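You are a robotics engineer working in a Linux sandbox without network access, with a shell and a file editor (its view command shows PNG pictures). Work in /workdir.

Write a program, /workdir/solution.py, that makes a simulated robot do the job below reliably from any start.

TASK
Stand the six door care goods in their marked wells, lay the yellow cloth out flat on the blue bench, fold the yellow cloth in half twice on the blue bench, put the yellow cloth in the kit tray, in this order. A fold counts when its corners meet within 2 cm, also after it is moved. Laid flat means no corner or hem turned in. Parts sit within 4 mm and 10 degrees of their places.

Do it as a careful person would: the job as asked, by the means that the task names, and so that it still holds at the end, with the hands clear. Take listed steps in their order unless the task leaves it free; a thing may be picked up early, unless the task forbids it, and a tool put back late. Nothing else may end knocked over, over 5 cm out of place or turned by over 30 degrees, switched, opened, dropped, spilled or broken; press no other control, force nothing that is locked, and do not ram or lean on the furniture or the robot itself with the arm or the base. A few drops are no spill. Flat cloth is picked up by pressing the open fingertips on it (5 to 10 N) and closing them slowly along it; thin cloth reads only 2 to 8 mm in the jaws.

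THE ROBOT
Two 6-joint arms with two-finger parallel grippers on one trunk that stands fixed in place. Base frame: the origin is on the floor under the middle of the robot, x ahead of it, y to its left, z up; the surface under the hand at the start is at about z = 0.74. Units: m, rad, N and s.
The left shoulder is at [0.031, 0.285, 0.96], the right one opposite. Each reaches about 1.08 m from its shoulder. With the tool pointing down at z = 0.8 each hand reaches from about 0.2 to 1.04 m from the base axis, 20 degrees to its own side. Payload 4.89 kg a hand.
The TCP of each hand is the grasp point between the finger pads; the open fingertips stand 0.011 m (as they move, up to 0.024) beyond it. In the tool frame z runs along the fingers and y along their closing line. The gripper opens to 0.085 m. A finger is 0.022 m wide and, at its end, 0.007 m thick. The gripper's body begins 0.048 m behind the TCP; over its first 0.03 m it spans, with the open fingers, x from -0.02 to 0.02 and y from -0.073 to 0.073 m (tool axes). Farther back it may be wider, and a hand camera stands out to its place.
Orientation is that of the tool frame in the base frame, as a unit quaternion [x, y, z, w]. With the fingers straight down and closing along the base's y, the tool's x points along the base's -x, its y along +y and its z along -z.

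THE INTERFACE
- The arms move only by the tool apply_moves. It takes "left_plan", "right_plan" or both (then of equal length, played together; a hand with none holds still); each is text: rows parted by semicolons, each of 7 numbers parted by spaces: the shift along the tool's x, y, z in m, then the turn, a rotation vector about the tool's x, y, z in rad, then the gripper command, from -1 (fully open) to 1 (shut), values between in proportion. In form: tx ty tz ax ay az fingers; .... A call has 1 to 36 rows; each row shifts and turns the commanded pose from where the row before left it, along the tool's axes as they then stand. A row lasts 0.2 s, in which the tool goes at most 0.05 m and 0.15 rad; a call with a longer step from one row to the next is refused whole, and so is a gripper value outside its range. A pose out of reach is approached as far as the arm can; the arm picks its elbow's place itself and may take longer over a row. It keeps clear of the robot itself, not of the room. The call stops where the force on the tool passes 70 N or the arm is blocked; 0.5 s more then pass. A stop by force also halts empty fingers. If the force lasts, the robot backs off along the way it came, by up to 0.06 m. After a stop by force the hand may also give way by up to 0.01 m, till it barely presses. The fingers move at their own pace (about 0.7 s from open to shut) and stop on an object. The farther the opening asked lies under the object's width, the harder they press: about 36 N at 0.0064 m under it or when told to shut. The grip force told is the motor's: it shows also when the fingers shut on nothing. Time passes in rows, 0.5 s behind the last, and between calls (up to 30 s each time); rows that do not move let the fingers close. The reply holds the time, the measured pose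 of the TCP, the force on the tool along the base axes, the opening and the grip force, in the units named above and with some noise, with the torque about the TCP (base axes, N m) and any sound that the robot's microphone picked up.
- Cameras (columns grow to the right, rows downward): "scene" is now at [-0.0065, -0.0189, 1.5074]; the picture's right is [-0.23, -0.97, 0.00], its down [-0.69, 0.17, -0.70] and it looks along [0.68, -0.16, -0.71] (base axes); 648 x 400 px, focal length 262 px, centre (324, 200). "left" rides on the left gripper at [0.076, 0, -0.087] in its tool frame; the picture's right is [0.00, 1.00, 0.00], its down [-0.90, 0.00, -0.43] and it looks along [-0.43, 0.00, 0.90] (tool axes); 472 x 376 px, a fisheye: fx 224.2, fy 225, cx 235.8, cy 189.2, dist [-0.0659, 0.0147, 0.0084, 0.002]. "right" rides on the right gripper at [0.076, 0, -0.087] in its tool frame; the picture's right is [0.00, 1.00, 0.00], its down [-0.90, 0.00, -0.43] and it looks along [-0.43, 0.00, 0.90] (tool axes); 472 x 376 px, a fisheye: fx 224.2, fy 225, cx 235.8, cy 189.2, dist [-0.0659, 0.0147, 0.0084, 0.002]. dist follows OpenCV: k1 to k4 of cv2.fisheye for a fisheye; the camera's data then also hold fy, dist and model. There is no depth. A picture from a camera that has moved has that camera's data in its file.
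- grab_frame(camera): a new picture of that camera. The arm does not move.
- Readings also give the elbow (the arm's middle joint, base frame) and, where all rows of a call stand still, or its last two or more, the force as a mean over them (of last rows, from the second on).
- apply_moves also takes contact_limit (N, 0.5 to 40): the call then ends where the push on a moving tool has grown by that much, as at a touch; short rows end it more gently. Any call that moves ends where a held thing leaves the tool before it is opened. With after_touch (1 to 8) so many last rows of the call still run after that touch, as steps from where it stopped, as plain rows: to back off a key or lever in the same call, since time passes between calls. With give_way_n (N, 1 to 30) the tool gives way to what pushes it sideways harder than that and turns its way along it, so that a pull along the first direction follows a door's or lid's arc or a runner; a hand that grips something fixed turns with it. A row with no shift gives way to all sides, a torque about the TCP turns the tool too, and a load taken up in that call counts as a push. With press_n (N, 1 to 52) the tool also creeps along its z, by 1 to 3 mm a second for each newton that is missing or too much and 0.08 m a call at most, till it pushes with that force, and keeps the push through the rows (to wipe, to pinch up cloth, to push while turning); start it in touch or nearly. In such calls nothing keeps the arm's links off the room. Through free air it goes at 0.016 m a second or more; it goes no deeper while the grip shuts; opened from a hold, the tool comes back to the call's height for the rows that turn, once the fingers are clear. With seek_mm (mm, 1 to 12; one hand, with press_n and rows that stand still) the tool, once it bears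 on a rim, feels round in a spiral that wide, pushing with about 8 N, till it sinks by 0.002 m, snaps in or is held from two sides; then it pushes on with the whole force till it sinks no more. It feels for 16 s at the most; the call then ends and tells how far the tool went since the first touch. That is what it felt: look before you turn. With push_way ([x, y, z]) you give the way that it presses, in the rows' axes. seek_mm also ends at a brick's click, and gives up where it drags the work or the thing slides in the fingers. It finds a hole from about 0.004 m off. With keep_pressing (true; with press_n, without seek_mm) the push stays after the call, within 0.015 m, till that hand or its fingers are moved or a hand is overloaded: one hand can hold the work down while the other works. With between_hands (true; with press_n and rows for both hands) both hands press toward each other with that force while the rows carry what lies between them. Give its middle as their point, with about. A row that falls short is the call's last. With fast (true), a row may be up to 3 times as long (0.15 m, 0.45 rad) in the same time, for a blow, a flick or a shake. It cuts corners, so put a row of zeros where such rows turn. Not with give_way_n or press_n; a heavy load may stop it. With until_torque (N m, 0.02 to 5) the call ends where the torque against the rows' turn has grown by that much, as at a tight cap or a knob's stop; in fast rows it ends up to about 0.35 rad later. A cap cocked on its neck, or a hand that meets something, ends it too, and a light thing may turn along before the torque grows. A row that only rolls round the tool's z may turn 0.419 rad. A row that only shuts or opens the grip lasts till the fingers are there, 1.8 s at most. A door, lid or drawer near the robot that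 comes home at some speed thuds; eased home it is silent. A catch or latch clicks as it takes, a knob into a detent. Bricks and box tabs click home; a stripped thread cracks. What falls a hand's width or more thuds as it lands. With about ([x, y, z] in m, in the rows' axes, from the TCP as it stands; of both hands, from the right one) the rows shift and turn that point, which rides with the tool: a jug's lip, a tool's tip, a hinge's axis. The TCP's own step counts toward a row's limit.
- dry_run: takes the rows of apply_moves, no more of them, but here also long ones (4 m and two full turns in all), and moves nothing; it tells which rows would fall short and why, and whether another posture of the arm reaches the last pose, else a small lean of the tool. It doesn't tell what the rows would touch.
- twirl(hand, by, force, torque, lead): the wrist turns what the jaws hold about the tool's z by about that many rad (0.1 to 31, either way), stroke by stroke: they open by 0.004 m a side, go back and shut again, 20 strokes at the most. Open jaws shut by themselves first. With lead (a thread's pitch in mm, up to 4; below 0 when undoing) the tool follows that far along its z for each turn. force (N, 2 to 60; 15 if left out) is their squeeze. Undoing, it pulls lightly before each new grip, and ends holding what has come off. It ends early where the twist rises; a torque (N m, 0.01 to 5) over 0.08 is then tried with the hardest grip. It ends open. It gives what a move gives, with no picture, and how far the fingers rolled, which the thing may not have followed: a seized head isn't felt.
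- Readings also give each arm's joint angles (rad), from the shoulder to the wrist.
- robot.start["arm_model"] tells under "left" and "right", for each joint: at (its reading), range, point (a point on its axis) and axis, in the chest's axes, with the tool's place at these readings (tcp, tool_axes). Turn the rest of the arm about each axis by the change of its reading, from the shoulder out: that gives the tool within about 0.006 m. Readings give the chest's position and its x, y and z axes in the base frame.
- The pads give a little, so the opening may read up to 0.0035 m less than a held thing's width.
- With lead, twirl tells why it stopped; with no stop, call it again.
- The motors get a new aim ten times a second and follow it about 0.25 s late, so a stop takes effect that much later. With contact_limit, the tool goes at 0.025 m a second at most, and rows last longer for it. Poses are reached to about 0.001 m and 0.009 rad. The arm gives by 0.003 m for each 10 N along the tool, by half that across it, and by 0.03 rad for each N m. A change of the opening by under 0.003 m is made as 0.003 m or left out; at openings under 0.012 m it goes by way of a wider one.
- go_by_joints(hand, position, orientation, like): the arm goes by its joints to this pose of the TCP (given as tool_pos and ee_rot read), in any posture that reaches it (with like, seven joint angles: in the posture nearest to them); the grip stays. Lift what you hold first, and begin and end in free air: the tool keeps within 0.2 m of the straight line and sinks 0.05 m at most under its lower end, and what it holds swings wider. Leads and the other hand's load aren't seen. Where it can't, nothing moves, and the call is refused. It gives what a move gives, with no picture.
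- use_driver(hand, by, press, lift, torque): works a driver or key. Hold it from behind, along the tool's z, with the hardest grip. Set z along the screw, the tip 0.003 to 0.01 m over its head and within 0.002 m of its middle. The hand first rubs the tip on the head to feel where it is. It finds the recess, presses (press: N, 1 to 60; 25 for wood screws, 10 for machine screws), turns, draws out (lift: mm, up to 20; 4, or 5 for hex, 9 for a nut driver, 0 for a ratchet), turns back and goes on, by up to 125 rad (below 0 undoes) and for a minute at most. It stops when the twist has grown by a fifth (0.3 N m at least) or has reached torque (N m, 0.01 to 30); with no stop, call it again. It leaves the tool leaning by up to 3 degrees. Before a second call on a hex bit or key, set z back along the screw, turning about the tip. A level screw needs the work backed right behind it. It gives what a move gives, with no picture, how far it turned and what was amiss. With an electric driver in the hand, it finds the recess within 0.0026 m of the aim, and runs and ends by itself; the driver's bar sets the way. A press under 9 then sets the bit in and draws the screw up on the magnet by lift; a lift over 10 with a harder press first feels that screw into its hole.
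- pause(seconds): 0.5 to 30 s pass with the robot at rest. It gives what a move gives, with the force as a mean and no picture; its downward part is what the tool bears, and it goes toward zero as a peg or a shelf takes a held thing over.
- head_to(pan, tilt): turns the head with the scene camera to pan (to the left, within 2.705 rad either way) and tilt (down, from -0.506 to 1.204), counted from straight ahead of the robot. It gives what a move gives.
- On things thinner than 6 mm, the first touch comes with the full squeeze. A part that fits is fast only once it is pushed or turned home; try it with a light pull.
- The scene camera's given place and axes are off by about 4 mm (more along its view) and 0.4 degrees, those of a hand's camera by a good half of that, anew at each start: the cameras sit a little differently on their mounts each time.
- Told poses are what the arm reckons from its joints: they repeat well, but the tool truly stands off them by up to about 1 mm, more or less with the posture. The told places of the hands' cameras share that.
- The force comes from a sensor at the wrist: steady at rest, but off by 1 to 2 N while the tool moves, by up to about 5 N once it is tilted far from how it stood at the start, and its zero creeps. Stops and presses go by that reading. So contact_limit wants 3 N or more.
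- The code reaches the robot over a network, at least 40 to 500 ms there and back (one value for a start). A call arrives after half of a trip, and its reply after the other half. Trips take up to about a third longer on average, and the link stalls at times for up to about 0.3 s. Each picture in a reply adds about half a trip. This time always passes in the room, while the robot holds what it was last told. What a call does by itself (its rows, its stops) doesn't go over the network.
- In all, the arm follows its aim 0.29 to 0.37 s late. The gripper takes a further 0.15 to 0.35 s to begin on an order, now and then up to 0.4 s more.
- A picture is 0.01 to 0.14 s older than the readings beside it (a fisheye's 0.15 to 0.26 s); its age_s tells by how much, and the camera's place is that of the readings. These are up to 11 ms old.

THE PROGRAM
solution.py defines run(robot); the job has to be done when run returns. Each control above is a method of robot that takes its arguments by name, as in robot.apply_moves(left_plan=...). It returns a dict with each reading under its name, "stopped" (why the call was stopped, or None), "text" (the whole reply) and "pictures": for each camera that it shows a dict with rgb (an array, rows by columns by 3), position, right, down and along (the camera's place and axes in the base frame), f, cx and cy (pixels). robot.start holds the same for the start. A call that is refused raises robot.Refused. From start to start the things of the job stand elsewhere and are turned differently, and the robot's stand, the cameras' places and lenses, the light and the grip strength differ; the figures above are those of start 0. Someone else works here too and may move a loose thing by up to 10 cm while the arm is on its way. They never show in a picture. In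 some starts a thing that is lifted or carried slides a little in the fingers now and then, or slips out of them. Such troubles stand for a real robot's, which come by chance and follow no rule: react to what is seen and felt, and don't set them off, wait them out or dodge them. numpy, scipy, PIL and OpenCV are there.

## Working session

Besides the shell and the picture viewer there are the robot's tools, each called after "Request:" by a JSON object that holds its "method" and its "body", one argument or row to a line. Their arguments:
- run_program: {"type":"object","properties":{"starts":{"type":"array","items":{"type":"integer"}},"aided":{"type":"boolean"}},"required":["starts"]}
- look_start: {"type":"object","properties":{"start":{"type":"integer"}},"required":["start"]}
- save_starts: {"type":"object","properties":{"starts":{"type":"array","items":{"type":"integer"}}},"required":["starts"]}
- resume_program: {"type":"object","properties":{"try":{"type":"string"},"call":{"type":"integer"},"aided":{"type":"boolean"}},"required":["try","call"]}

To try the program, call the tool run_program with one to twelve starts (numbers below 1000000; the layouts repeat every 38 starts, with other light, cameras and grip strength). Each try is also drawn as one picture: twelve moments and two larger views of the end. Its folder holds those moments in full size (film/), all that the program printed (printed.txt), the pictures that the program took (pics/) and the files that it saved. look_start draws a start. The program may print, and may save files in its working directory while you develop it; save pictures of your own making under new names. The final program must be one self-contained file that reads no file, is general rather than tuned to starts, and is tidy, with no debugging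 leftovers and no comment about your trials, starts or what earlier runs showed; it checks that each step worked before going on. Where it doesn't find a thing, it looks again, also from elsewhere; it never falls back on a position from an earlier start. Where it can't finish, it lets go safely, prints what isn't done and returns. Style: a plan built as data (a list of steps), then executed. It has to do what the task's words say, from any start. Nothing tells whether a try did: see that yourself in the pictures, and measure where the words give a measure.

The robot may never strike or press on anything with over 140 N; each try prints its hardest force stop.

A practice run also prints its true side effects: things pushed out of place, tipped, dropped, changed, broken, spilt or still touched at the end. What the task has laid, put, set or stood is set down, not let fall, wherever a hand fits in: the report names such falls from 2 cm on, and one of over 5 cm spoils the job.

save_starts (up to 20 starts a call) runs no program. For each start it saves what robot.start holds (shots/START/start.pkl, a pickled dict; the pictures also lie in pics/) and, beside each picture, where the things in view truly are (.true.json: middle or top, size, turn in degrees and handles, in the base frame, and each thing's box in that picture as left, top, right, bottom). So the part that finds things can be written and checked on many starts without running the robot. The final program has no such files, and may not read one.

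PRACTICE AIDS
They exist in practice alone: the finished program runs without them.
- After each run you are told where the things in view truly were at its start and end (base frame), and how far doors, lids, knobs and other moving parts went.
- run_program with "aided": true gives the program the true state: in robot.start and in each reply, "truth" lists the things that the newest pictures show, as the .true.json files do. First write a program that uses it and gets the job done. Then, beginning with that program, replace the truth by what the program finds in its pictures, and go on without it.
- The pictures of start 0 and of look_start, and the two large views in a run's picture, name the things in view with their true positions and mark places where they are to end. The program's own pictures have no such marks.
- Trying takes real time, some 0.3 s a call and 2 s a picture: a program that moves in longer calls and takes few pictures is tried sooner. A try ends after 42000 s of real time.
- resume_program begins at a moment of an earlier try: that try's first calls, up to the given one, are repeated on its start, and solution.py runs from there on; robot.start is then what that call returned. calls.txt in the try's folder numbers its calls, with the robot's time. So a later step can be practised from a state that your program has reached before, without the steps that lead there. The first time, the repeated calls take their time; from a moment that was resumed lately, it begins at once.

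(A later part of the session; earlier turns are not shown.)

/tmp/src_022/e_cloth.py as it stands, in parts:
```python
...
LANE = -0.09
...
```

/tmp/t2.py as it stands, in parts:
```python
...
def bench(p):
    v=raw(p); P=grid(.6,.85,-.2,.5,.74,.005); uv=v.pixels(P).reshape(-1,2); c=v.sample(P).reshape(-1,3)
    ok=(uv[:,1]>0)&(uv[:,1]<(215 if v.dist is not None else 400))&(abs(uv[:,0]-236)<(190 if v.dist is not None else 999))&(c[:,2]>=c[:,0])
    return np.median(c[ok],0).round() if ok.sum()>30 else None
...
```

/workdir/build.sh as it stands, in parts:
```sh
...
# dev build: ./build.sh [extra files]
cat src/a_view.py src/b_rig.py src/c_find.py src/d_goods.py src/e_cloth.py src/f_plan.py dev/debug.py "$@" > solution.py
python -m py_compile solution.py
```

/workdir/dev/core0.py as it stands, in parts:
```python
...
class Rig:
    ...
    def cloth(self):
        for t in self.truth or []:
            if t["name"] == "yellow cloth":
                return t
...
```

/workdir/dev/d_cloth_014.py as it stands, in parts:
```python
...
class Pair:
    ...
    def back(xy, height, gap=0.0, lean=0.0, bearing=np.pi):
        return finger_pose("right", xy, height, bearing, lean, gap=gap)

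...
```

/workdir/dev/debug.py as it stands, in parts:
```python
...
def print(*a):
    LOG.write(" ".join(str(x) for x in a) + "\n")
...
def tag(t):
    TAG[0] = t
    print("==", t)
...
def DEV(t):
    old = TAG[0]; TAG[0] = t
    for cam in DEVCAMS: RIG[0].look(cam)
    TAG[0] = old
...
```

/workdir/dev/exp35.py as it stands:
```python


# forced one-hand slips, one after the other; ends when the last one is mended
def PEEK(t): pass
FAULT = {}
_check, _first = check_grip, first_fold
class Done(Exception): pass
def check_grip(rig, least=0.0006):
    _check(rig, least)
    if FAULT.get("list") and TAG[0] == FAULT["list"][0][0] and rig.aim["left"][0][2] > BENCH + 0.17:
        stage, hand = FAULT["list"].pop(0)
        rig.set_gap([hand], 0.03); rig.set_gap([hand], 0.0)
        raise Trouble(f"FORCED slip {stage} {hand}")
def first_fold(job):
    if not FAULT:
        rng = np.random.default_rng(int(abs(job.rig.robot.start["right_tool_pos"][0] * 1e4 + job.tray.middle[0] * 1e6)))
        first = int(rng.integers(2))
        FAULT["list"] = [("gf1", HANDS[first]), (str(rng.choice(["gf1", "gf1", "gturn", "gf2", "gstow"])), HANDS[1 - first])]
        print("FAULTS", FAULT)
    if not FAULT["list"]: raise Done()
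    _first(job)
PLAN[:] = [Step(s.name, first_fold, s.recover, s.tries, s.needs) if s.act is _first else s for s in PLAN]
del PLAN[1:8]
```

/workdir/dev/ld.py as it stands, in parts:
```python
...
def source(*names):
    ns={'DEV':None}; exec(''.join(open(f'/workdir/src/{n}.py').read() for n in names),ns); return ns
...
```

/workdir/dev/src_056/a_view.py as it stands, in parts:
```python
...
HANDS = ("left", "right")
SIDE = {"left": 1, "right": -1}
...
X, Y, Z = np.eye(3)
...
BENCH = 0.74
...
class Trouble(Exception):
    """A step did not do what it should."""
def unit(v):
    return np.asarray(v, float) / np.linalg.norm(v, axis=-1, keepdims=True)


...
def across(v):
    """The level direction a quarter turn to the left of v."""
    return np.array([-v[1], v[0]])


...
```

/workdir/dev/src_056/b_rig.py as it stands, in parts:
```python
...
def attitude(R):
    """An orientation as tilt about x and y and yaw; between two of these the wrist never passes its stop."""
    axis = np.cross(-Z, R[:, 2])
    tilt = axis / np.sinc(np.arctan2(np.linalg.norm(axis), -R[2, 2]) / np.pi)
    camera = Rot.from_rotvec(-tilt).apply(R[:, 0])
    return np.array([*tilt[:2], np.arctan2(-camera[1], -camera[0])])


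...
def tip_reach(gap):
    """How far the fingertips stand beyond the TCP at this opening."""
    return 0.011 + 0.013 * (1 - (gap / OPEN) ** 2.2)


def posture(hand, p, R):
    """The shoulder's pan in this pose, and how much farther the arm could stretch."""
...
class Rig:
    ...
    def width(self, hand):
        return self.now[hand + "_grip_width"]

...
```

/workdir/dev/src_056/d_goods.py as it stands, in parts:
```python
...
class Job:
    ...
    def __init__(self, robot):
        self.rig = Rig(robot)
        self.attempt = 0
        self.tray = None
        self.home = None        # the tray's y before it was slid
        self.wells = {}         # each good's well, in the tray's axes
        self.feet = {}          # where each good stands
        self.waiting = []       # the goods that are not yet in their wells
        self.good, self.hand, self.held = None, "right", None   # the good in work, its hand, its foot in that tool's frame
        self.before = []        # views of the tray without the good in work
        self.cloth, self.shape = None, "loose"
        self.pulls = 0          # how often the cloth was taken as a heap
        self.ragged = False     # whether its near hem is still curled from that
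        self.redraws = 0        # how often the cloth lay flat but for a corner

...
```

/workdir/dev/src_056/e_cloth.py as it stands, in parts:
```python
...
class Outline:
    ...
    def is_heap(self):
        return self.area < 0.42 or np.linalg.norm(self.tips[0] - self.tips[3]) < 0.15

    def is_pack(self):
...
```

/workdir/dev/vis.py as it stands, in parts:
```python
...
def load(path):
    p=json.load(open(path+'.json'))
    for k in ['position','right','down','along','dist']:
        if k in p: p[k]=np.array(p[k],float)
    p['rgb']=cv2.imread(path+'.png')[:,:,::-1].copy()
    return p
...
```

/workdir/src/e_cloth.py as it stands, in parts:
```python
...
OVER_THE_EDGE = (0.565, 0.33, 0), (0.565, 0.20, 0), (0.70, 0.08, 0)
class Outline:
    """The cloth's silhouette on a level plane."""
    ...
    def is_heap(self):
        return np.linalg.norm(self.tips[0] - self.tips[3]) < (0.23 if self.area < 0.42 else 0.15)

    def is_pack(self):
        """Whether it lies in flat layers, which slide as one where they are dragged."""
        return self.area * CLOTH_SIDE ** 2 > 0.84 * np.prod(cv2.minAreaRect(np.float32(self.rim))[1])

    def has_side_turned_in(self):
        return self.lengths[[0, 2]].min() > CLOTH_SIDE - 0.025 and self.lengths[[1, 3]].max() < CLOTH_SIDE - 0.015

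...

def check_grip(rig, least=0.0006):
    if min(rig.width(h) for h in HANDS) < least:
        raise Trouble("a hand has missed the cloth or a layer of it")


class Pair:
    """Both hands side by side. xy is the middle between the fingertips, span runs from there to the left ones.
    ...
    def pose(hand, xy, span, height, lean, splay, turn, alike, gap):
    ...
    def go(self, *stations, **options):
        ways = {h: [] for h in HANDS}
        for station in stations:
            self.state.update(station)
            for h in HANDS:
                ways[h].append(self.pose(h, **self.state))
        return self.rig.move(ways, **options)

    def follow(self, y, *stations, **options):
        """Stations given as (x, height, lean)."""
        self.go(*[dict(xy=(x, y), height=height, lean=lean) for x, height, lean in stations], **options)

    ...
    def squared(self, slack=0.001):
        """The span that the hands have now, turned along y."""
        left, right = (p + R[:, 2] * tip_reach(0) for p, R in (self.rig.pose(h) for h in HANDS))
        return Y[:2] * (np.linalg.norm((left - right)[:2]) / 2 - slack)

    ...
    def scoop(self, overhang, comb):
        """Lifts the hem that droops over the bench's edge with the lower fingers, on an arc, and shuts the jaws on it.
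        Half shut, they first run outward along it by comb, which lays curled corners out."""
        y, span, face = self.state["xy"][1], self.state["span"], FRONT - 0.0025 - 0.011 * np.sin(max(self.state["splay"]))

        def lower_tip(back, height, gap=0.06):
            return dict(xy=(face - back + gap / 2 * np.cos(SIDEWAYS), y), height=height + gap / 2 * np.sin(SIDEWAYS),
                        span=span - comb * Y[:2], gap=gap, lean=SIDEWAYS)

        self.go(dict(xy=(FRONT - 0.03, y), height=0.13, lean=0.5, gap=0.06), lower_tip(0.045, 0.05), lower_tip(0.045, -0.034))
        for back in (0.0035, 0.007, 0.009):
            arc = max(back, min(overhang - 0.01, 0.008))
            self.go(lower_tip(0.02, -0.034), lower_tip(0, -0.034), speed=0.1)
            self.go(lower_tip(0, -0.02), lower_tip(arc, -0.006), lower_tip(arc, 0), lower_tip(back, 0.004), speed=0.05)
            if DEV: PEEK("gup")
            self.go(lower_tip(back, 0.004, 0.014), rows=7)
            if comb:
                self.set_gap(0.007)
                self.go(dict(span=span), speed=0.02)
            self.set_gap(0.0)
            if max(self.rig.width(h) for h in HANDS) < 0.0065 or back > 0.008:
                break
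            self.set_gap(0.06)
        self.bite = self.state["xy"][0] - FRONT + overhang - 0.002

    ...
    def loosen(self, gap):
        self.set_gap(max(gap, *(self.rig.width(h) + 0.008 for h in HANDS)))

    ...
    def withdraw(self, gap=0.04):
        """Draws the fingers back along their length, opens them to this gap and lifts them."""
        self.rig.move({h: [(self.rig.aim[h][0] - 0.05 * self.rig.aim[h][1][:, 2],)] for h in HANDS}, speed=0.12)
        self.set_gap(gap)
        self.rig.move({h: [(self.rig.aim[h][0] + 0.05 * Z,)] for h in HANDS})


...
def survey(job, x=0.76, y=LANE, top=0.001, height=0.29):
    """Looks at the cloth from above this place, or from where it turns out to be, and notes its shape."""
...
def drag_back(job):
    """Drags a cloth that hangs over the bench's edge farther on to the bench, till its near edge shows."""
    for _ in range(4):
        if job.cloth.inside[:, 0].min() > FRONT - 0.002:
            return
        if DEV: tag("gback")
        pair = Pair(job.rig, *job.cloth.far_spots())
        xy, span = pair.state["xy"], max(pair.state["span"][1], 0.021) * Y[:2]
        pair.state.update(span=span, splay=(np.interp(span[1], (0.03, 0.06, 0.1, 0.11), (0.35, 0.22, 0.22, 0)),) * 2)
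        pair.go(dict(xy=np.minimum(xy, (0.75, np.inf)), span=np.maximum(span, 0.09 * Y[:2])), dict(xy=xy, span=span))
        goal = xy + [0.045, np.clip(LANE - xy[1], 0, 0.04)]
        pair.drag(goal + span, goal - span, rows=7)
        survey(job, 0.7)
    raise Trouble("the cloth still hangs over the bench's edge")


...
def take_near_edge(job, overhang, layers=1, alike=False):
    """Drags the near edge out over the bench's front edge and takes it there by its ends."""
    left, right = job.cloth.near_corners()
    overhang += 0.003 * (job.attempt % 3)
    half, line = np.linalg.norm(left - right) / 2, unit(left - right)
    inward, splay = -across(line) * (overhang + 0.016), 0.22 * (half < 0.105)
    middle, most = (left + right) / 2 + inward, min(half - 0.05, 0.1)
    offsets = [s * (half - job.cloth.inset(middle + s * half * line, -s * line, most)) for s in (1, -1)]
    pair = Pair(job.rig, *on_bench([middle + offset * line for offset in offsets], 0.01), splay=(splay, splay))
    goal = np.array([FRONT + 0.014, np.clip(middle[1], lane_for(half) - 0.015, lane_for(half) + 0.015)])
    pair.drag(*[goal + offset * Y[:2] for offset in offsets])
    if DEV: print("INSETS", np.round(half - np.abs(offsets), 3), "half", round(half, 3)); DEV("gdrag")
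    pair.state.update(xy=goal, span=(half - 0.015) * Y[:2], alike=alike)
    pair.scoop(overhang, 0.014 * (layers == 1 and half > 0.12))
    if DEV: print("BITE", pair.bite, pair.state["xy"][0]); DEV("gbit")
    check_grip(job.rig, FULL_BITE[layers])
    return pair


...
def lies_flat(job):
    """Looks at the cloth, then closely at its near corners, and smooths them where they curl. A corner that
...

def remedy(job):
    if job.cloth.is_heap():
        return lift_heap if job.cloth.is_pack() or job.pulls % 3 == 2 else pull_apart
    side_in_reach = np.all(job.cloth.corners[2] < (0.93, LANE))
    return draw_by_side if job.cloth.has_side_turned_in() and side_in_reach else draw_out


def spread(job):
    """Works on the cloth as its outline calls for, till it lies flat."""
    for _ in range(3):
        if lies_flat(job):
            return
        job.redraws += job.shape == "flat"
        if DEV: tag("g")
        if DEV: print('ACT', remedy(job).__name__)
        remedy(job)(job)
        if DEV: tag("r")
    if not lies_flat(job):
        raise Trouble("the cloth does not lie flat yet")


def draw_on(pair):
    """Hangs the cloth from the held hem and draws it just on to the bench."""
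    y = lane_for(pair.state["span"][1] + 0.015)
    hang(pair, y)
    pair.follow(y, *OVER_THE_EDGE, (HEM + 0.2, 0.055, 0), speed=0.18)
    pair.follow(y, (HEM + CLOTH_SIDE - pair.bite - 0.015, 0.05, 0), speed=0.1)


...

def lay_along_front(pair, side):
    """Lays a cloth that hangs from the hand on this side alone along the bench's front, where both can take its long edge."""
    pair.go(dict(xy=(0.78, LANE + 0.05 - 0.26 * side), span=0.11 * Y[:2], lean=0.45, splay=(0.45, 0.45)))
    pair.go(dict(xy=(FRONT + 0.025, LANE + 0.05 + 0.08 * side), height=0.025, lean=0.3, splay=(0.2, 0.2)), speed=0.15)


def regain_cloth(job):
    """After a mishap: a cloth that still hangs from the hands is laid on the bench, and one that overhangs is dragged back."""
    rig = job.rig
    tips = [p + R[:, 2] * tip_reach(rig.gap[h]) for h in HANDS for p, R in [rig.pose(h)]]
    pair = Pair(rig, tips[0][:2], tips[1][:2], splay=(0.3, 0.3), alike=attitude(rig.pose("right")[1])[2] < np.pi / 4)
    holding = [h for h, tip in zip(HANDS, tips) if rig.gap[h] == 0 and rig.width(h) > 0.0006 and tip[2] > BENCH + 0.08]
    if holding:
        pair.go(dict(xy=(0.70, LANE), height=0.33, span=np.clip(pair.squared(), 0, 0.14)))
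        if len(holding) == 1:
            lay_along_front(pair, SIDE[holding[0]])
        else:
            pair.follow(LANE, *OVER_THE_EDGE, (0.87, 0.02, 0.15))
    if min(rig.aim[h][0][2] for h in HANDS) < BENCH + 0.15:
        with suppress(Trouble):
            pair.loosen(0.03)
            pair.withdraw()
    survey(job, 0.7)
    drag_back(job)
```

View /workdir/pics/m.png

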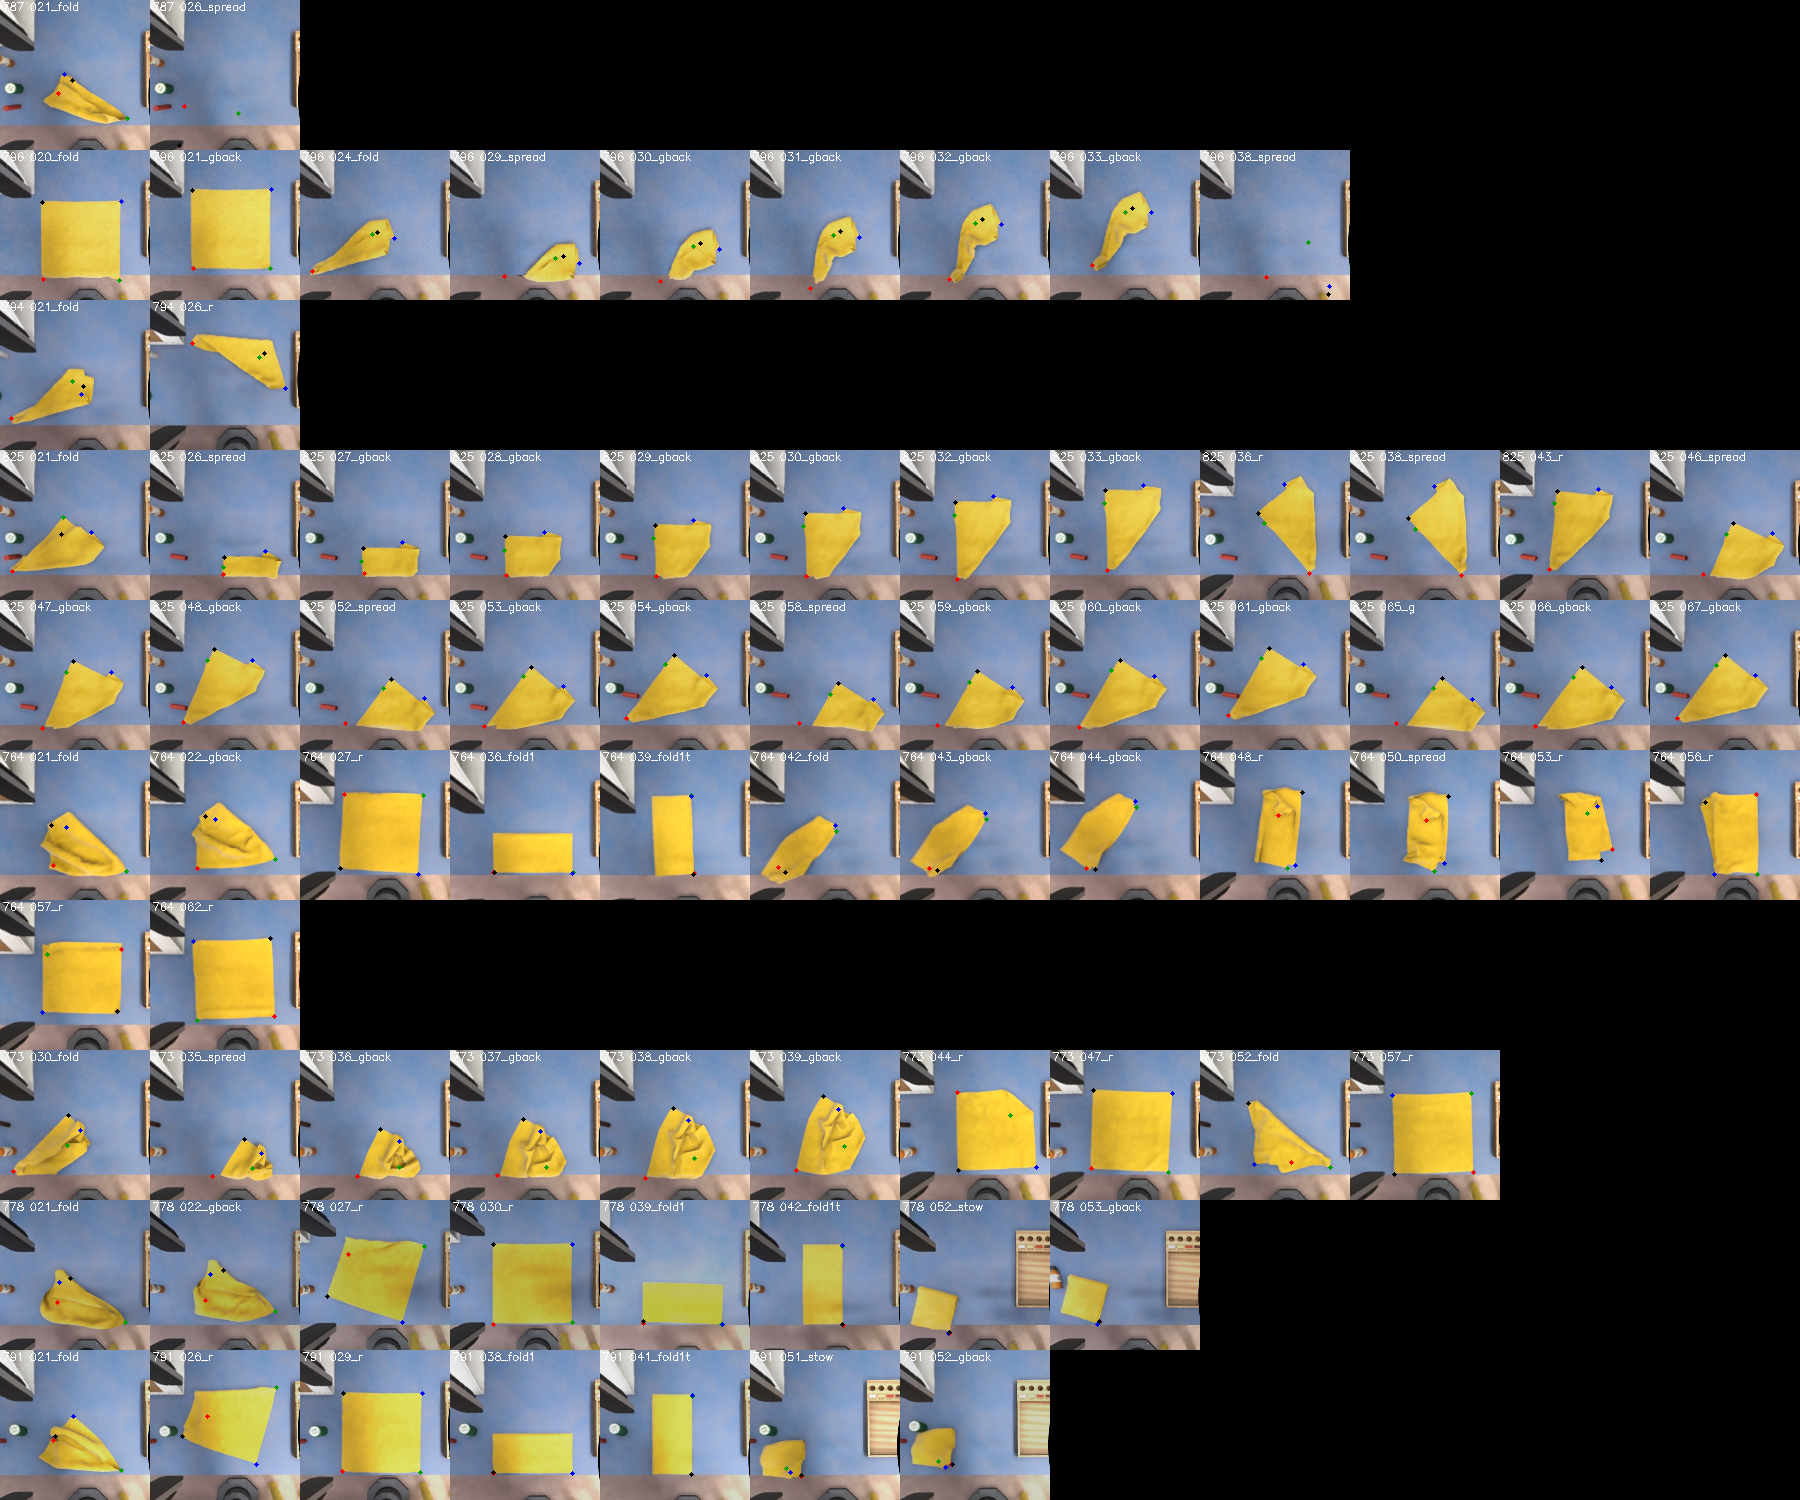

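```bash
cd /workdir; for s in 770 796; do grep -n "left the tool" -B9 -A3 runs/057_start$s/log.txt | cut -c1-250 | head -16; echo; done; grep -n "fell short" -B6 runs/057_start794/log.txt | head -9 | cut -c1-220; echo; grep -n "INSETS" runs/057_start*/log.txt | awk -F: '!seen[$1]++' | cut -c10-; grep -n -m1 "missed" -B22 -A6 runs/057_start773/log.txt | cut -c1-200
```

```text
124-  t=175.5 l [0.6044 0.0399 0.7637] e0.4 w=0.0000 g=33.2 F=[1.1, 0.2, 3.0] r [ 0.6053 -0.2162  0.7652] e1.4 w=0.0000 g=31.1 F=[1.2, 0.4, 3.8] {'press_n': 4, 'push_way': [0.006, -0.0, 1.0]}  (10s)
125-  t=177.8 l [0.6041 0.0387 0.812 ] e2.2 w=0.0000 g=32.7 F=[0.3, 0.7, 0.8] r [ 0.6032 -0.2163  0.8123] e1.9 w=0.0000 g=31.0 F=[-0.3, 0.6, -0.6]   (8s)
126-INSETS [0.018 0.018] half 0.146
127-CLOTH gdrag [[0.58, 0.055, 0.727], [0.575, -0.235, 0.731], [0.869, -0.236, 0.741], [0.867, 0.058, 0.741]] 0.746 0.98
128-  t=182.3 l [0.5387 0.0287 0.7411] e0.5 w=0.0601 g=0.1 F=[1.7, 1.0, 1.1] r [ 0.5385 -0.2053  0.7409] e0.2 w=0.0603 g=0.0 F=[1.1, -4.4, 1.8]   (3s)
129-  t=183.9 l [0.5832 0.0284 0.7408] e0.3 w=0.0601 g=0.2 F=[0.9, 0.1, 0.0] r [ 0.5839 -0.2057  0.7407] e0.6 w=0.0603 g=0.1 F=[1.2, -4.6, 1.7]   (1s)
130-  t=186.1 l [0.5795 0.0292 0.779 ] e0.7 w=0.0601 g=0.1 F=[2.0, -0.2, -0.5] r [ 0.5795 -0.2049  0.7785] e0.6 w=0.0603 g=0.0 F=[0.8, -3.8, 1.9]   (5s)
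131-  t=188.4 l [0.5649 0.0286 0.7603] e0.3 w=0.0140 g=0.0 F=[2.3, 0.5, 0.4] r [ 0.5654 -0.2056  0.76  ] e0.3 w=0.0143 g=0.0 F=[1.2, -3.9, 2.1]   (9s)
132-  t=190.8 l [0.5649 0.0285 0.7602] e0.1 w=0.0068 g=0.3 F=[2.4, 0.5, 0.6] r [ 0.5654 -0.2056  0.76  ] e0.0 w=0.0073 g=0.0 F=[0.9, -3.8, 2.1]   (11s)
133:  t=192.2 l [0.5654 0.0408 0.7603] e1.9 w=0.0068 g=0.2 F=[1.9, -0.2, 0.2] r [ 0.5648 -0.2189  0.7604] e0.6 w=0.0073 g=0.0 F=[1.2, -4.0, 1.4]  {'stopped': 'stopped in row 4 (left hand): the held thing left the tool; the commanded pose is now the m
134:fold the cloth in half: stopped in row 4 (left hand): the held thing left the tool; the commanded pose is now the measured one
135-== fold
136-  t=193.9 l [0.5657 0.0413 0.7602] e0.6 w=0.0296 g=0.1 F=[1.6, 0.2, 0.3] r [ 0.5648 -0.2191  0.7604] e0.2 w=0.0299 g=0.1 F=[1.3, -3.7, 1.4]   (8s)
137-  t=195.5 l [0.5193 0.0413 0.7807] e0.8 w=0.0296 g=0.1 F=[1.6, 0.7, -0.1] r [ 0.5189 -0.2193  0.7808] e0.3 w=0.0299 g=0.0 F=[1.2, -4.0, 1.8]   (5s)

124-  t=179.2 l [0.6052 0.0465 0.7655] e0.6 w=0.0000 g=18.1 F=[0.8, 0.1, 3.9] r [ 0.6049 -0.2098  0.765 ] e0.9 w=0.0000 g=20.3 F=[0.8, -0.3, 2.1] {'press_n': 4, 'push_way': [0.001, -0.001, 1.0]}  (9s)
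125-  t=180.8 l [0.6038 0.0462 0.8129] e1.1 w=0.0000 g=18.2 F=[0.1, -0.5, 0.5] r [ 0.6034 -0.2097  0.8122] e1.9 w=0.0000 g=20.3 F=[-0.3, -0.2, 0.0]   (6s)
126-INSETS [0.018 0.018] half 0.146
127-CLOTH gdrag [[0.578, 0.056, 0.729], [0.572, -0.226, 0.736], [0.868, -0.232, 0.743], [0.865, 0.062, 0.741]] 0.745 0.97
128-  t=185.4 l [0.5387 0.0353 0.7404] e0.5 w=0.0598 g=0.0 F=[-1.5, -3.5, -1.4] r [ 0.5384 -0.1989  0.7411] e0.4 w=0.0601 g=0.1 F=[0.1, -0.9, 0.0]   (3s)
129-  t=187.1 l [0.5833 0.0355 0.7409] e0.3 w=0.0598 g=0.1 F=[-1.5, -3.5, -2.8] r [ 0.5834 -0.198   0.7402] e0.9 w=0.0601 g=0.0 F=[-0.2, -1.4, -0.2]   (1s)
130-  t=189.3 l [0.5801 0.035  0.7788] e0.4 w=0.0598 g=0.0 F=[-1.5, -3.7, -2.5] r [ 0.5799 -0.1989  0.7789] e0.2 w=0.0601 g=0.2 F=[0.1, -1.1, -0.3]   (7s)
131-  t=191.7 l [0.5655 0.0359 0.7602] e0.7 w=0.0144 g=0.1 F=[-0.5, -4.4, -2.0] r [ 0.5653 -0.1993  0.7606] e0.8 w=0.0140 g=0.1 F=[0.1, -1.3, -0.1]   (12s)
132-  t=194.2 l [0.5655 0.0359 0.7601] e0.1 w=0.0068 g=0.0 F=[-1.4, -3.4, -2.4] r [ 0.5652 -0.1993  0.7607] e0.1 w=0.0065 g=0.1 F=[0.3, -1.2, -0.1]   (11s)
133:  t=195.4 l [0.5652 0.0451 0.7601] e4.2 w=0.0068 g=0.0 F=[-1.7, -4.5, -1.5] r [ 0.5651 -0.2099  0.7599] e2.8 w=0.0065 g=0.1 F=[-0.1, -1.1, 0.0]  {'stopped': 'stopped in row 4 (right hand): the held thing left the tool; the commanded pose is now t
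134:fold the cloth in half: stopped in row 4 (right hand): the held thing left the tool; the commanded pose is now the measured one
135-== fold
136-  t=197.4 l [0.5653 0.0452 0.7601] e0.1 w=0.0299 g=0.0 F=[-1.8, -4.6, -1.3] r [ 0.5651 -0.2098  0.7599] e0.1 w=0.0302 g=0.2 F=[-0.2, -0.9, -0.4]   (9s)
137-  t=199.0 l [0.5194 0.0454 0.781 ] e0.5 w=0.0299 g=0.0 F=[-0.6, -4.2, -2.4] r [ 0.5199 -0.2096  0.7803] e0.5 w=0.0302 g=0.1 F=[0.0, -1.0, -0.4]   (6s)

184-  t=280.8 l [0.6    0.1795 0.9609] e1.0 w=0.0492 g=0.0 F=[0.7, -0.5, 0.2] r [ 0.7598 -0.0893  1.0298] e0.8 w=0.0853 g=0.0 F=[-0.3, -0.3, -1.2]   (2s)
185-CLOTH r [[0.897, 0.063, 0.741], [0.844, -0.19, 0.741], [0.73, -0.287, 0.741], [0.862, -0.209, 0.741]] 0.758 0.41
186-OUTLINE area 0.409 len [0.13   0.3887 0.1752 0.2543] blunt [0.0087 0.0557 0.0378 0.0025] waves [0.0156 0.067  0.0661 0.069 ] corners [[0.877, -0.007], [0.936, 0.109], [0.903, -0.278], [0.738, -0.22]]
187-== g
188-ACT draw_out
189-  t=285.4 l [0.8856 0.0431 0.8976] e108.2 w=0.0000 g=24.5 F=[0.5, 0.6, -1.1] r [ 0.77   -0.2749  0.8945] e100.5 w=0.0000 g=24.2 F=[0.0, -0.9, -1.5]  {'left hand out of reach, approached as far as the arm can': 'row 9
190:lay the cloth out flat: a hand fell short of its aim
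--
195-  t=291.4 l [0.6004 0.1798 0.9602] e0.5 w=0.0500 g=0.0 F=[-0.3, -0.8, -0.8] r [ 0.7603 -0.0904  1.0292] e0.9 w=0.0853 g=0.1 F=[0.0, -0.5, -1.6]   (1s)

start764/log.txt:65:INSETS [0.018 0.018] half 0.127
start765/log.txt:65:INSETS [0.018 0.018] half 0.134
start770/log.txt:65:INSETS [0.018 0.018] half 0.131
start773/log.txt:65:INSETS [0.018 0.018] half 0.128
start778/log.txt:65:INSETS [0.018 0.018] half 0.132
start783/log.txt:65:INSETS [0.018 0.042] half 0.129
start787/log.txt:65:INSETS [0.018 0.018] half 0.124
start789/log.txt:65:INSETS [0.018 0.018] half 0.128
start791/log.txt:65:INSETS [0.018 0.022] half 0.138
start794/log.txt:65:INSETS [0.018 0.018] half 0.122
start796/log.txt:65:INSETS [0.018 0.018] half 0.126
start825/log.txt:65:INSETS [0.018 0.018] half 0.114
54-== r
55-  t=70.0 l [0.5994 0.18   0.961 ] e1.2 w=0.0500 g=0.0 F=[0.2, -0.2, -0.5] r [ 0.7597 -0.0904  1.0298] e0.5 w=0.0852 g=0.1 F=[0.2, -0.1, -0.1]   (2s)
56-CLOTH r [[0.665, 0.023, 0.741], [0.651, -0.215, 0.741], [0.889, -0.148, 0.741], [0.787, 0.038, 0.741]] 0.78 0.57
57-OUTLINE area 0.59 len [0.1994 0.164  0.2653 0.2781] blunt [0.0011 0.0038 0.002  0.0198] waves [0.0294 0.0119 0.1163 0.1022] corners [[0.649, 0.046], [0.842, -0.003], [0.894, -0.159], [0.639, -0.232
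58-== g
59-ACT draw_out
60-  t=74.6 l [0.6868 0.0264 0.7939] e0.8 w=0.0000 g=30.1 F=[0.2, 0.1, 0.1] r [ 0.6781 -0.1942  0.7945] e2.1 w=0.0000 g=30.7 F=[0.1, 0.5, 0.0]   (6s)
61-  t=76.0 l [0.686  0.0264 0.7677] e1.7 w=0.0000 g=30.3 F=[-0.6, 0.0, 2.6] r [ 0.6766 -0.1928  0.7659] e0.2 w=0.0000 g=31.7 F=[-0.1, 0.3, 0.1]   (9s)
62-  t=77.3 l [0.6861 0.0263 0.7675] e0.2 w=0.0000 g=29.9 F=[-0.8, 0.2, 4.2] r [ 0.6769 -0.1927  0.7652] e0.8 w=0.0000 g=31.0 F=[-1.6, 0.3, 6.2] {'press_n': 4, 'push_way': [-0.001, -0.001, 1.0]}  (8s)
63-  t=79.5 l [0.6043 0.0265 0.7668] e0.8 w=0.0000 g=29.8 F=[0.9, 0.0, 2.5] r [ 0.605  -0.1919  0.7654] e1.2 w=0.0000 g=31.0 F=[0.9, 0.1, 3.3] {'press_n': 4, 'push_way': [-0.001, -0.001, 1.0]}  (13s)
64-  t=80.9 l [0.6038 0.0268 0.8128] e1.2 w=0.0000 g=29.7 F=[0.0, 0.0, -0.5] r [ 0.6028 -0.1935  0.8116] e2.8 w=0.0000 g=31.0 F=[0.2, 0.3, -0.3]   (7s)
65-INSETS [0.018 0.018] half 0.128
66-CLOTH gdrag [[0.589, 0.027, 0.718], [0.6, -0.212, 0.694], [0.827, -0.178, 0.741], [0.718, 0.049, 0.744]] 0.777 0.61
67-  t=85.5 l [0.5386 0.0161 0.7404] e0.5 w=0.0604 g=0.1 F=[-2.0, -2.4, -0.5] r [ 0.5389 -0.1813  0.7409] e0.7 w=0.0604 g=0.1 F=[-4.5, -1.5, 1.0]   (3s)
68-  t=87.1 l [0.5836 0.0157 0.7411] e0.5 w=0.0604 g=0.0 F=[-2.1, -2.5, -0.6] r [ 0.5837 -0.1819  0.741 ] e0.5 w=0.0604 g=0.0 F=[-4.9, -1.7, 0.5]   (3s)
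69-  t=89.3 l [0.5788 0.0156 0.7787] e1.1 w=0.0604 g=0.0 F=[-2.0, -2.8, -0.4] r [ 0.5794 -0.1818  0.7785] e0.5 w=0.0604 g=0.0 F=[-5.1, -1.7, 0.5]   (9s)
70-  t=91.7 l [0.5662 0.0161 0.7601] e1.1 w=0.0132 g=0.4 F=[-1.7, -2.8, -0.5] r [ 0.5658 -0.1819  0.7601] e0.6 w=0.0144 g=0.1 F=[-4.9, -2.2, 0.5]   (10s)
71-  t=97.8 l [0.5662 0.0162 0.7601] e0.1 w=0.0068 g=0.3 F=[-1.8, -2.6, -0.4] r [ 0.5656 -0.1818  0.7603] e0.3 w=0.0068 g=0.1 F=[-4.7, -2.1, 0.5]   (33s)
72-  t=99.6 l [0.5652 0.0295 0.7603] e0.4 w=0.0068 g=0.2 F=[-1.8, -3.1, -0.9] r [ 0.5646 -0.1958  0.7606] e0.6 w=0.0068 g=0.1 F=[-5.0, -1.5, 0.6]   (9s)
73-  t=101.6 l [0.5642 0.0298 0.7601] e1.1 w=0.0024 g=34.8 F=[-1.7, -2.8, -0.8] r [ 0.5645 -0.1959  0.7605] e0.2 w=0.0008 g=41.0 F=[-5.2, -1.8, 0.3]   (12s)
74-BITE 0.01685941208618922 0.5868594120861892
75-CLOTH gbit [[0.602, 0.049, 0.755], [0.591, -0.203, 0.705], [0.827, -0.178, 0.741], [0.722, 0.051, 0.743]] 0.776 0.62
76:lay the cloth out flat: a hand has missed the cloth or a layer of it
77-== spread
78-  t=105.0 l [0.5642 0.0298 0.7602] e0.1 w=0.0304 g=0.0 F=[-1.7, -2.9, -0.8] r [ 0.5645 -0.1959  0.7605] e0.0 w=0.0300 g=0.2 F=[-5.2, -1.7, 0.2]   (10s)
79-  t=106.6 l [0.5185 0.0298 0.7808] e0.2 w=0.0304 g=0.0 F=[-1.5, -2.5, -0.9] r [ 0.5187 -0.1961  0.781 ] e0.5 w=0.0300 g=0.1 F=[-4.6, -1.8, 0.4]   (6s)
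80-  t=108.6 l [0.5186 0.0298 0.7808] e0.1 w=0.0404 g=0.1 F=[-1.6, -2.5, -0.8] r [ 0.5198 -0.1964  0.7809] e1.1 w=0.0400 g=0.0 F=[-5.0, -1.7, 0.4]   (6s)
81-  t=110.0 l [0.5188 0.0298 0.8307] e0.2 w=0.0404 g=0.1 F=[-1.6, -2.5, -0.7] r [ 0.5188 -0.1961  0.8305] e1.1 w=0.0400 g=0.0 F=[-5.1, -1.7, 0.1]   (1s)
82-  t=112.6 l [0.6    0.1802 0.961 ] e1.0 w=0.0504 g=0.1 F=[0.2, 0.0, 0.1] r [ 0.6994 -0.089   1.0312] e1.7 w=0.0852 g=0.1 F=[0.1, 0.3, 0.1]   (2s)
```

```bash
cd /workdir; cat dev/raw.py; ls runs/057_start773/ | head -30
```

```text
import sys,pickle,glob,numpy as np,cv2
# raw.py scale per file... : montage of raw pictures (pkl or png) -> pics/m.png
s=float(sys.argv[1]); per=int(sys.argv[2]); ims=[]
for f in sys.argv[3:]:
    im=pickle.load(open(f,'rb'))['rgb'][...,:3][...,::-1].copy() if f.endswith('pkl') else cv2.imread(f)
    im=cv2.resize(im,(int(472*s),int(376*s)),interpolation=cv2.INTER_AREA if s<1 else cv2.INTER_CUBIC)
    cv2.putText(im,f.split('start')[-1][:28],(3,14),0,.45,(0,255,255),1); ims.append(im)
while len(ims)%per: ims.append(0*ims[0])
cv2.imwrite('/workdir/pics/m.png',np.vstack([np.hstack(ims[i:i+per]) for i in range(0,len(ims),per)]))
calls.txt
d001_wells_right.pkl
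d002_wells_right.pkl
d003_wells_right.pkl
d004_wells_right.pkl
d005_wells_right.pkl
d006_room_right.pkl
d007_room_right.pkl
d008_spread_right.pkl
d009_g_right.pkl
d010_r_right.pkl
d011_gdrag_right.pkl
d012_gbit_right.pkl
d013_spread_right.pkl
d014_gback_right.pkl
d015_gback_right.pkl
d016_gback_right.pkl
d017_gback_right.pkl
d018_gdrag_right.pkl
d019_gbit_right.pkl
d020_r_right.pkl
d021_close_left.pkl
d022_close_right.pkl
d023_gdrag_right.pkl
d024_gbit_right.pkl
d025_r_right.pkl
d026_close_left.pkl
d027_close_right.pkl
d028_gdrag_right.pkl
d029_gbit_right.pkl
```

```bash
cd /workdir; head -3 runs/055_start177/calls.txt | cut -c1-200; for d in 044_start119 045_start124 054_start160 055_start177 055_start179; do echo "--- $d"; grep -n "left the tool" -B2 -A1 runs/$d/calls.txt | cut -c1-260; done
```

```text
1 2.4 s apply_moves
2 3.6 s pause
3 3.8 s grab_frame
--- 044_start119
--- 045_start124
--- 054_start160
--- 055_start177
--- 055_start179
```

```bash
cd /workdir; ls runs/055_start177 | head; for d in 044_start119 054_start160 055_start177 055_start179; do echo "--- $d"; grep -v -E "apply_moves$|pause$|grab_frame$" runs/$d/calls.txt | head; done; python - <<'E'
# look at the timing pattern of the calls before each survey that follows a stop
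import re
for d,lo,hi in (('055_start177',385,420),('055_start179',325,400)):
    L=[l.split() for l in open(f'/workdir/runs/{d}/calls.txt')]
    print(d,' '.join(f"{L[i][0]}:{float(L[i][1])-float(L[i-1][1]):.1f}{L[i][3][0]}" for i in range(lo,hi)))
E
```

```text
calls.txt
film
film.png
pics
printed.txt
solution.py
--- 044_start119
--- 054_start160
--- 055_start177
--- 055_start179
055_start177 386:2.1a 387:1.6a 388:1.9a 389:1.5a 390:2.7a 391:1.2p 392:0.2g 393:2.0a 394:1.2p 395:0.2g 396:2.4a 397:1.3p 398:0.2g 399:3.2a 400:1.8a 401:1.5a 402:2.3a 403:1.8a 404:1.5a 405:2.5a 406:1.2p 407:0.2g 408:3.4a 409:1.5a 410:1.5a 411:1.4a 412:1.5a 413:3.3a 414:1.7a 415:2.3a 416:2.4a 417:1.9a 418:1.9a 419:1.9a 420:2.0a
055_start179 326:1.4p 327:0.5g 328:3.5a 329:1.6a 330:1.6a 331:1.6a 332:1.6a 333:3.5a 334:1.8a 335:2.4a 336:2.6a 337:6.4a 338:2.1a 339:2.0a 340:3.1a 341:1.8a 342:5.5a 343:2.1a 344:1.6a 345:2.0a 346:2.8a 347:1.3p 348:0.4g 349:3.5a 350:1.6a 351:1.6a 352:3.0a 353:1.7a 354:3.4a 355:1.8a 356:2.4a 357:2.7a 358:2.0a 359:2.0a 360:2.4a 361:3.0a 362:5.4a 363:2.2a 364:1.7a 365:2.0a 366:2.6a 367:1.4p 368:0.5g 369:3.0a 370:1.3p 371:0.4g 372:1.6p 373:0.4g 374:2.4a 375:1.7a 376:1.6a 377:1.8a 378:1.6a 379:3.5a 380:1.8a 381:2.4a 382:2.6a 383:2.0a 384:2.0a 385:2.1a 386:3.2a 387:4.7a 388:2.0a 389:1.4p 390:0.4g 391:1.6p 392:0.4g 393:1.7a 394:2.3a 395:1.6a 396:2.1a 397:2.0a 398:1.8a 399:2.2a 400:1.6a
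```

```bash
cd /workdir; python - <<'E'
p='src/e_cloth.py'; s=open(p).read()
def rep(a,b):
    global s
    assert s.count(a)==1,a
    s=s.replace(a,b)
rep('''        return np.linalg.norm(self.tips[0] - self.tips[3]) < (0.23 if self.area < 0.42 else 0.15)
''','''        return self.area < 0.42 or np.linalg.norm(self.tips[0] - self.tips[3]) < 0.15
''')
rep('''    def has_side_turned_in(self):
''','''    def can_overhang(self):
        """Whether its near edge is wide enough for both hands, with enough cloth behind it to stay on the bench."""
        edge = self.tips[0] - self.tips[3]
        return np.linalg.norm(edge) > (0.17 if self.is_pack() else 0.11) and (self.tips[0] - self.middle) @ across(unit(edge)) > 0.07

    def has_side_turned_in(self):
''')
rep('''                self.go(dict(span=span), speed=0.02)
''','''                try:
                    self.go(dict(span=span), speed=0.02)
                except Trouble:     # a hem that slides through the jaws can pass for a slip; the bite is checked below
                    self.go({}, speed=0.02)
''')
rep('''def check_grip(rig, least=0.0006):
''','''def splay_for(span):
    """How far the wrists have to lean apart where the fingertips are this far from their middle."""
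    return (np.interp(span, (0.03, 0.055, 0.087, 0.09), (0.35, 0.22, 0.22, 0)),) * 2


def check_grip(rig, least=0.0006):
''')
rep('''splay=(np.interp(span[1], (0.03, 0.06, 0.1, 0.11), (0.35, 0.22, 0.22, 0)),) * 2)''','''splay=splay_for(span[1]))''')
rep('''    inward, splay = -across(line) * (overhang + 0.016), 0.22 * (half < 0.105)
    middle, most = (left + right) / 2 + inward, min(half - 0.05, 0.1)
''','''    middle, most = (left + right) / 2 - across(line) * (overhang + 0.016), min(half - 0.05, 0.06)
''')
rep('''0.01), splay=(splay, splay))''','''0.01), splay=splay_for(half - 0.018))''')
a=s.index('def remedy(job):'); b=s.index('def draw_on(pair):')
s=s[:a]+'''def remedy(job):
    """A fresh heap is pulled apart. After that the cloth is drawn by an edge, or lifted where that gains nothing."""
    cloth, (last, area) = job.cloth, job.tried
    if last in (None, pull_apart) and job.pulls < 3 and cloth.is_heap() and not cloth.is_pack():
        return pull_apart
    stalled = last in (draw_out, draw_by_side) and abs(cloth.area - area) < 0.03 and cloth.area < 0.55
    if stalled or not cloth.can_overhang():
        return lift_heap
    side_in_reach = np.all(cloth.corners[2] < (0.93, LANE))
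    return draw_by_side if cloth.has_side_turned_in() and side_in_reach else draw_out


def spread(job):
    """Works on the cloth as its outline calls for, till it lies flat."""
    for _ in range(3):
        if lies_flat(job):
            return
        job.redraws += job.shape == "flat"
        way = remedy(job)
        job.tried = way, job.cloth.area
        if DEV: tag("g"); print('ACT', way.__name__)
        way(job)
        if DEV: tag("r")
    if not lies_flat(job):
        raise Trouble("the cloth does not lie flat yet")


'''+s[b:]
a=s.index('def lay_along_front(')
s=s[:a]+'''def regain_cloth(job):
    """After a mishap: a cloth that hangs from a hand is drawn on to the bench, and one that overhangs is dragged back."""
    rig = job.rig
    tips = [p + R[:, 2] * tip_reach(rig.gap[h]) for h in HANDS for p, R in [rig.pose(h)]]
    pair = Pair(rig, tips[0][:2], tips[1][:2], splay=(0.3, 0.3), alike=attitude(rig.pose("right")[1])[2] < np.pi / 4)
    holding = [SIDE[h] for h, tip in zip(HANDS, tips) if rig.gap[h] == 0 and rig.width(h) > 0.0006 and tip[2] > BENCH + 0.08]
    if holding:
        span = np.clip(pair.squared(), 0, 0.14 if len(holding) == 2 else 0.06)
        y = LANE - sum(holding) * span[1]
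        pair.go(dict(xy=(0.70, y), height=0.33, span=span))
        pair.follow(y, *OVER_THE_EDGE, (0.87, 0.02, 0.15))
    if min(rig.aim[h][0][2] for h in HANDS) < BENCH + 0.15:
        with suppress(Trouble):
            pair.loosen(0.03)
            pair.withdraw()
    survey(job, 0.7)
    drag_back(job)
'''
open(p,'w').write(s)
p='src/d_goods.py'; s=open(p).read()
rep('''        self.pulls = 0          # how often the cloth was taken as a heap
''','''        self.tried = None, 0.0  # the last means of opening the cloth, and its area before that
        self.pulls = 0          # how often the cloth was taken as a heap
''')
open(p,'w').write(s)
E
export OMP_NUM_THREADS=1; python - <<'E'
import pickle,numpy as np,sys,collections
sys.path.insert(0,'dev'); from ld import source
S=type('S',(),source('a_view','b_rig','c_find','d_goods','e_cloth'))
D=pickle.load(open('dev/outl.pkl','rb'))
no=[];yes=[];deps=[]
for d,n,f,o,sh,cx in D:
    c=S.Outline.__new__(S.Outline); c.__dict__.update(o)
    e=c.tips[0]-c.tips[3]; dep=(c.tips[0]-c.middle)@S.across(S.unit(e))
    if sh in('loose','flat') and not c.is_heap():
        deps.append(round(float(dep),3))
        if not c.can_overhang(): no.append((d[-3:]+'/'+n,round(c.area,2),round(float(np.linalg.norm(e)),2),round(float(dep),3)))
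print(no); print(sorted(deps)[:40])
for h in S.HANDS: print(h,[round(float(S.posture(h,*S.Pair.pose(h,xy=(x,S.LANE-S.SIDE[h]*.06),span=.06*S.Y[:2],height=z,lean=l,splay=(.3,.3),turn=0,alike=False,gap=0)[:2])[1]),3) for x,z,l in ((.7,.33,0),(.87,.02,.15))])
E
```

```text
[('141/528', 0.46, 0.3, 0.064), ('141/652', 0.54, 0.15, 0.134), ('141/655', 0.54, 0.15, 0.134), ('141/658', 0.53, 0.15, 0.135), ('148/539', 0.5, 0.17, 0.123), ('148/542', 0.5, 0.17, 0.123), ('148/545', 0.5, 0.17, 0.124), ('160/542', 0.48, 0.28, 0.07)]
[0.064, 0.07, 0.07, 0.071, 0.072, 0.076, 0.078, 0.078, 0.078, 0.079, 0.09, 0.092, 0.095, 0.096, 0.098, 0.098, 0.098, 0.098, 0.1, 0.103, 0.103, 0.103, 0.104, 0.105, 0.105, 0.106, 0.106, 0.106, 0.106, 0.108, 0.109, 0.109, 0.109, 0.109, 0.109, 0.11, 0.11, 0.11, 0.11, 0.111]
left [0.068, 0.039]
right [0.139, 0.113]
```

```bash
cd /workdir; python - <<'E'
p='src/e_cloth.py'; s=open(p).read()
def rep(a,b):
    global s
    assert s.count(a)==1,a
    s=s.replace(a,b)
rep('''    stalled = last in (draw_out, draw_by_side) and abs(cloth.area - area) < 0.03 and cloth.area < 0.55
    if stalled or not cloth.can_overhang():
        return lift_heap
    side_in_reach = np.all(cloth.corners[2] < (0.93, LANE))
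    return draw_by_side if cloth.has_side_turned_in() and side_in_reach else draw_out
''','''    if last in (draw_out, draw_by_side) and abs(cloth.area - area) < 0.03 and cloth.area < 0.55:
        return lift_heap
    if cloth.has_side_turned_in() and not cloth.is_heap() and np.all(cloth.corners[2] < (0.93, LANE)):
        return draw_by_side
    return draw_out if cloth.can_overhang() else lift_heap
''')
rep("@ across(unit(edge)) > 0.07","@ across(unit(edge)) > 0.06")
open(p,'w').write(s)
E
sed -i 's/\["gf1", "gf1", "gturn", "gf2", "gstow"\]/["gf1", "gf1", "gf1", "gf1", "gturn", "gf2", "gstow"]/' dev/exp35.py
./build.sh dev/exp35.py
```

```text
(no output)
```

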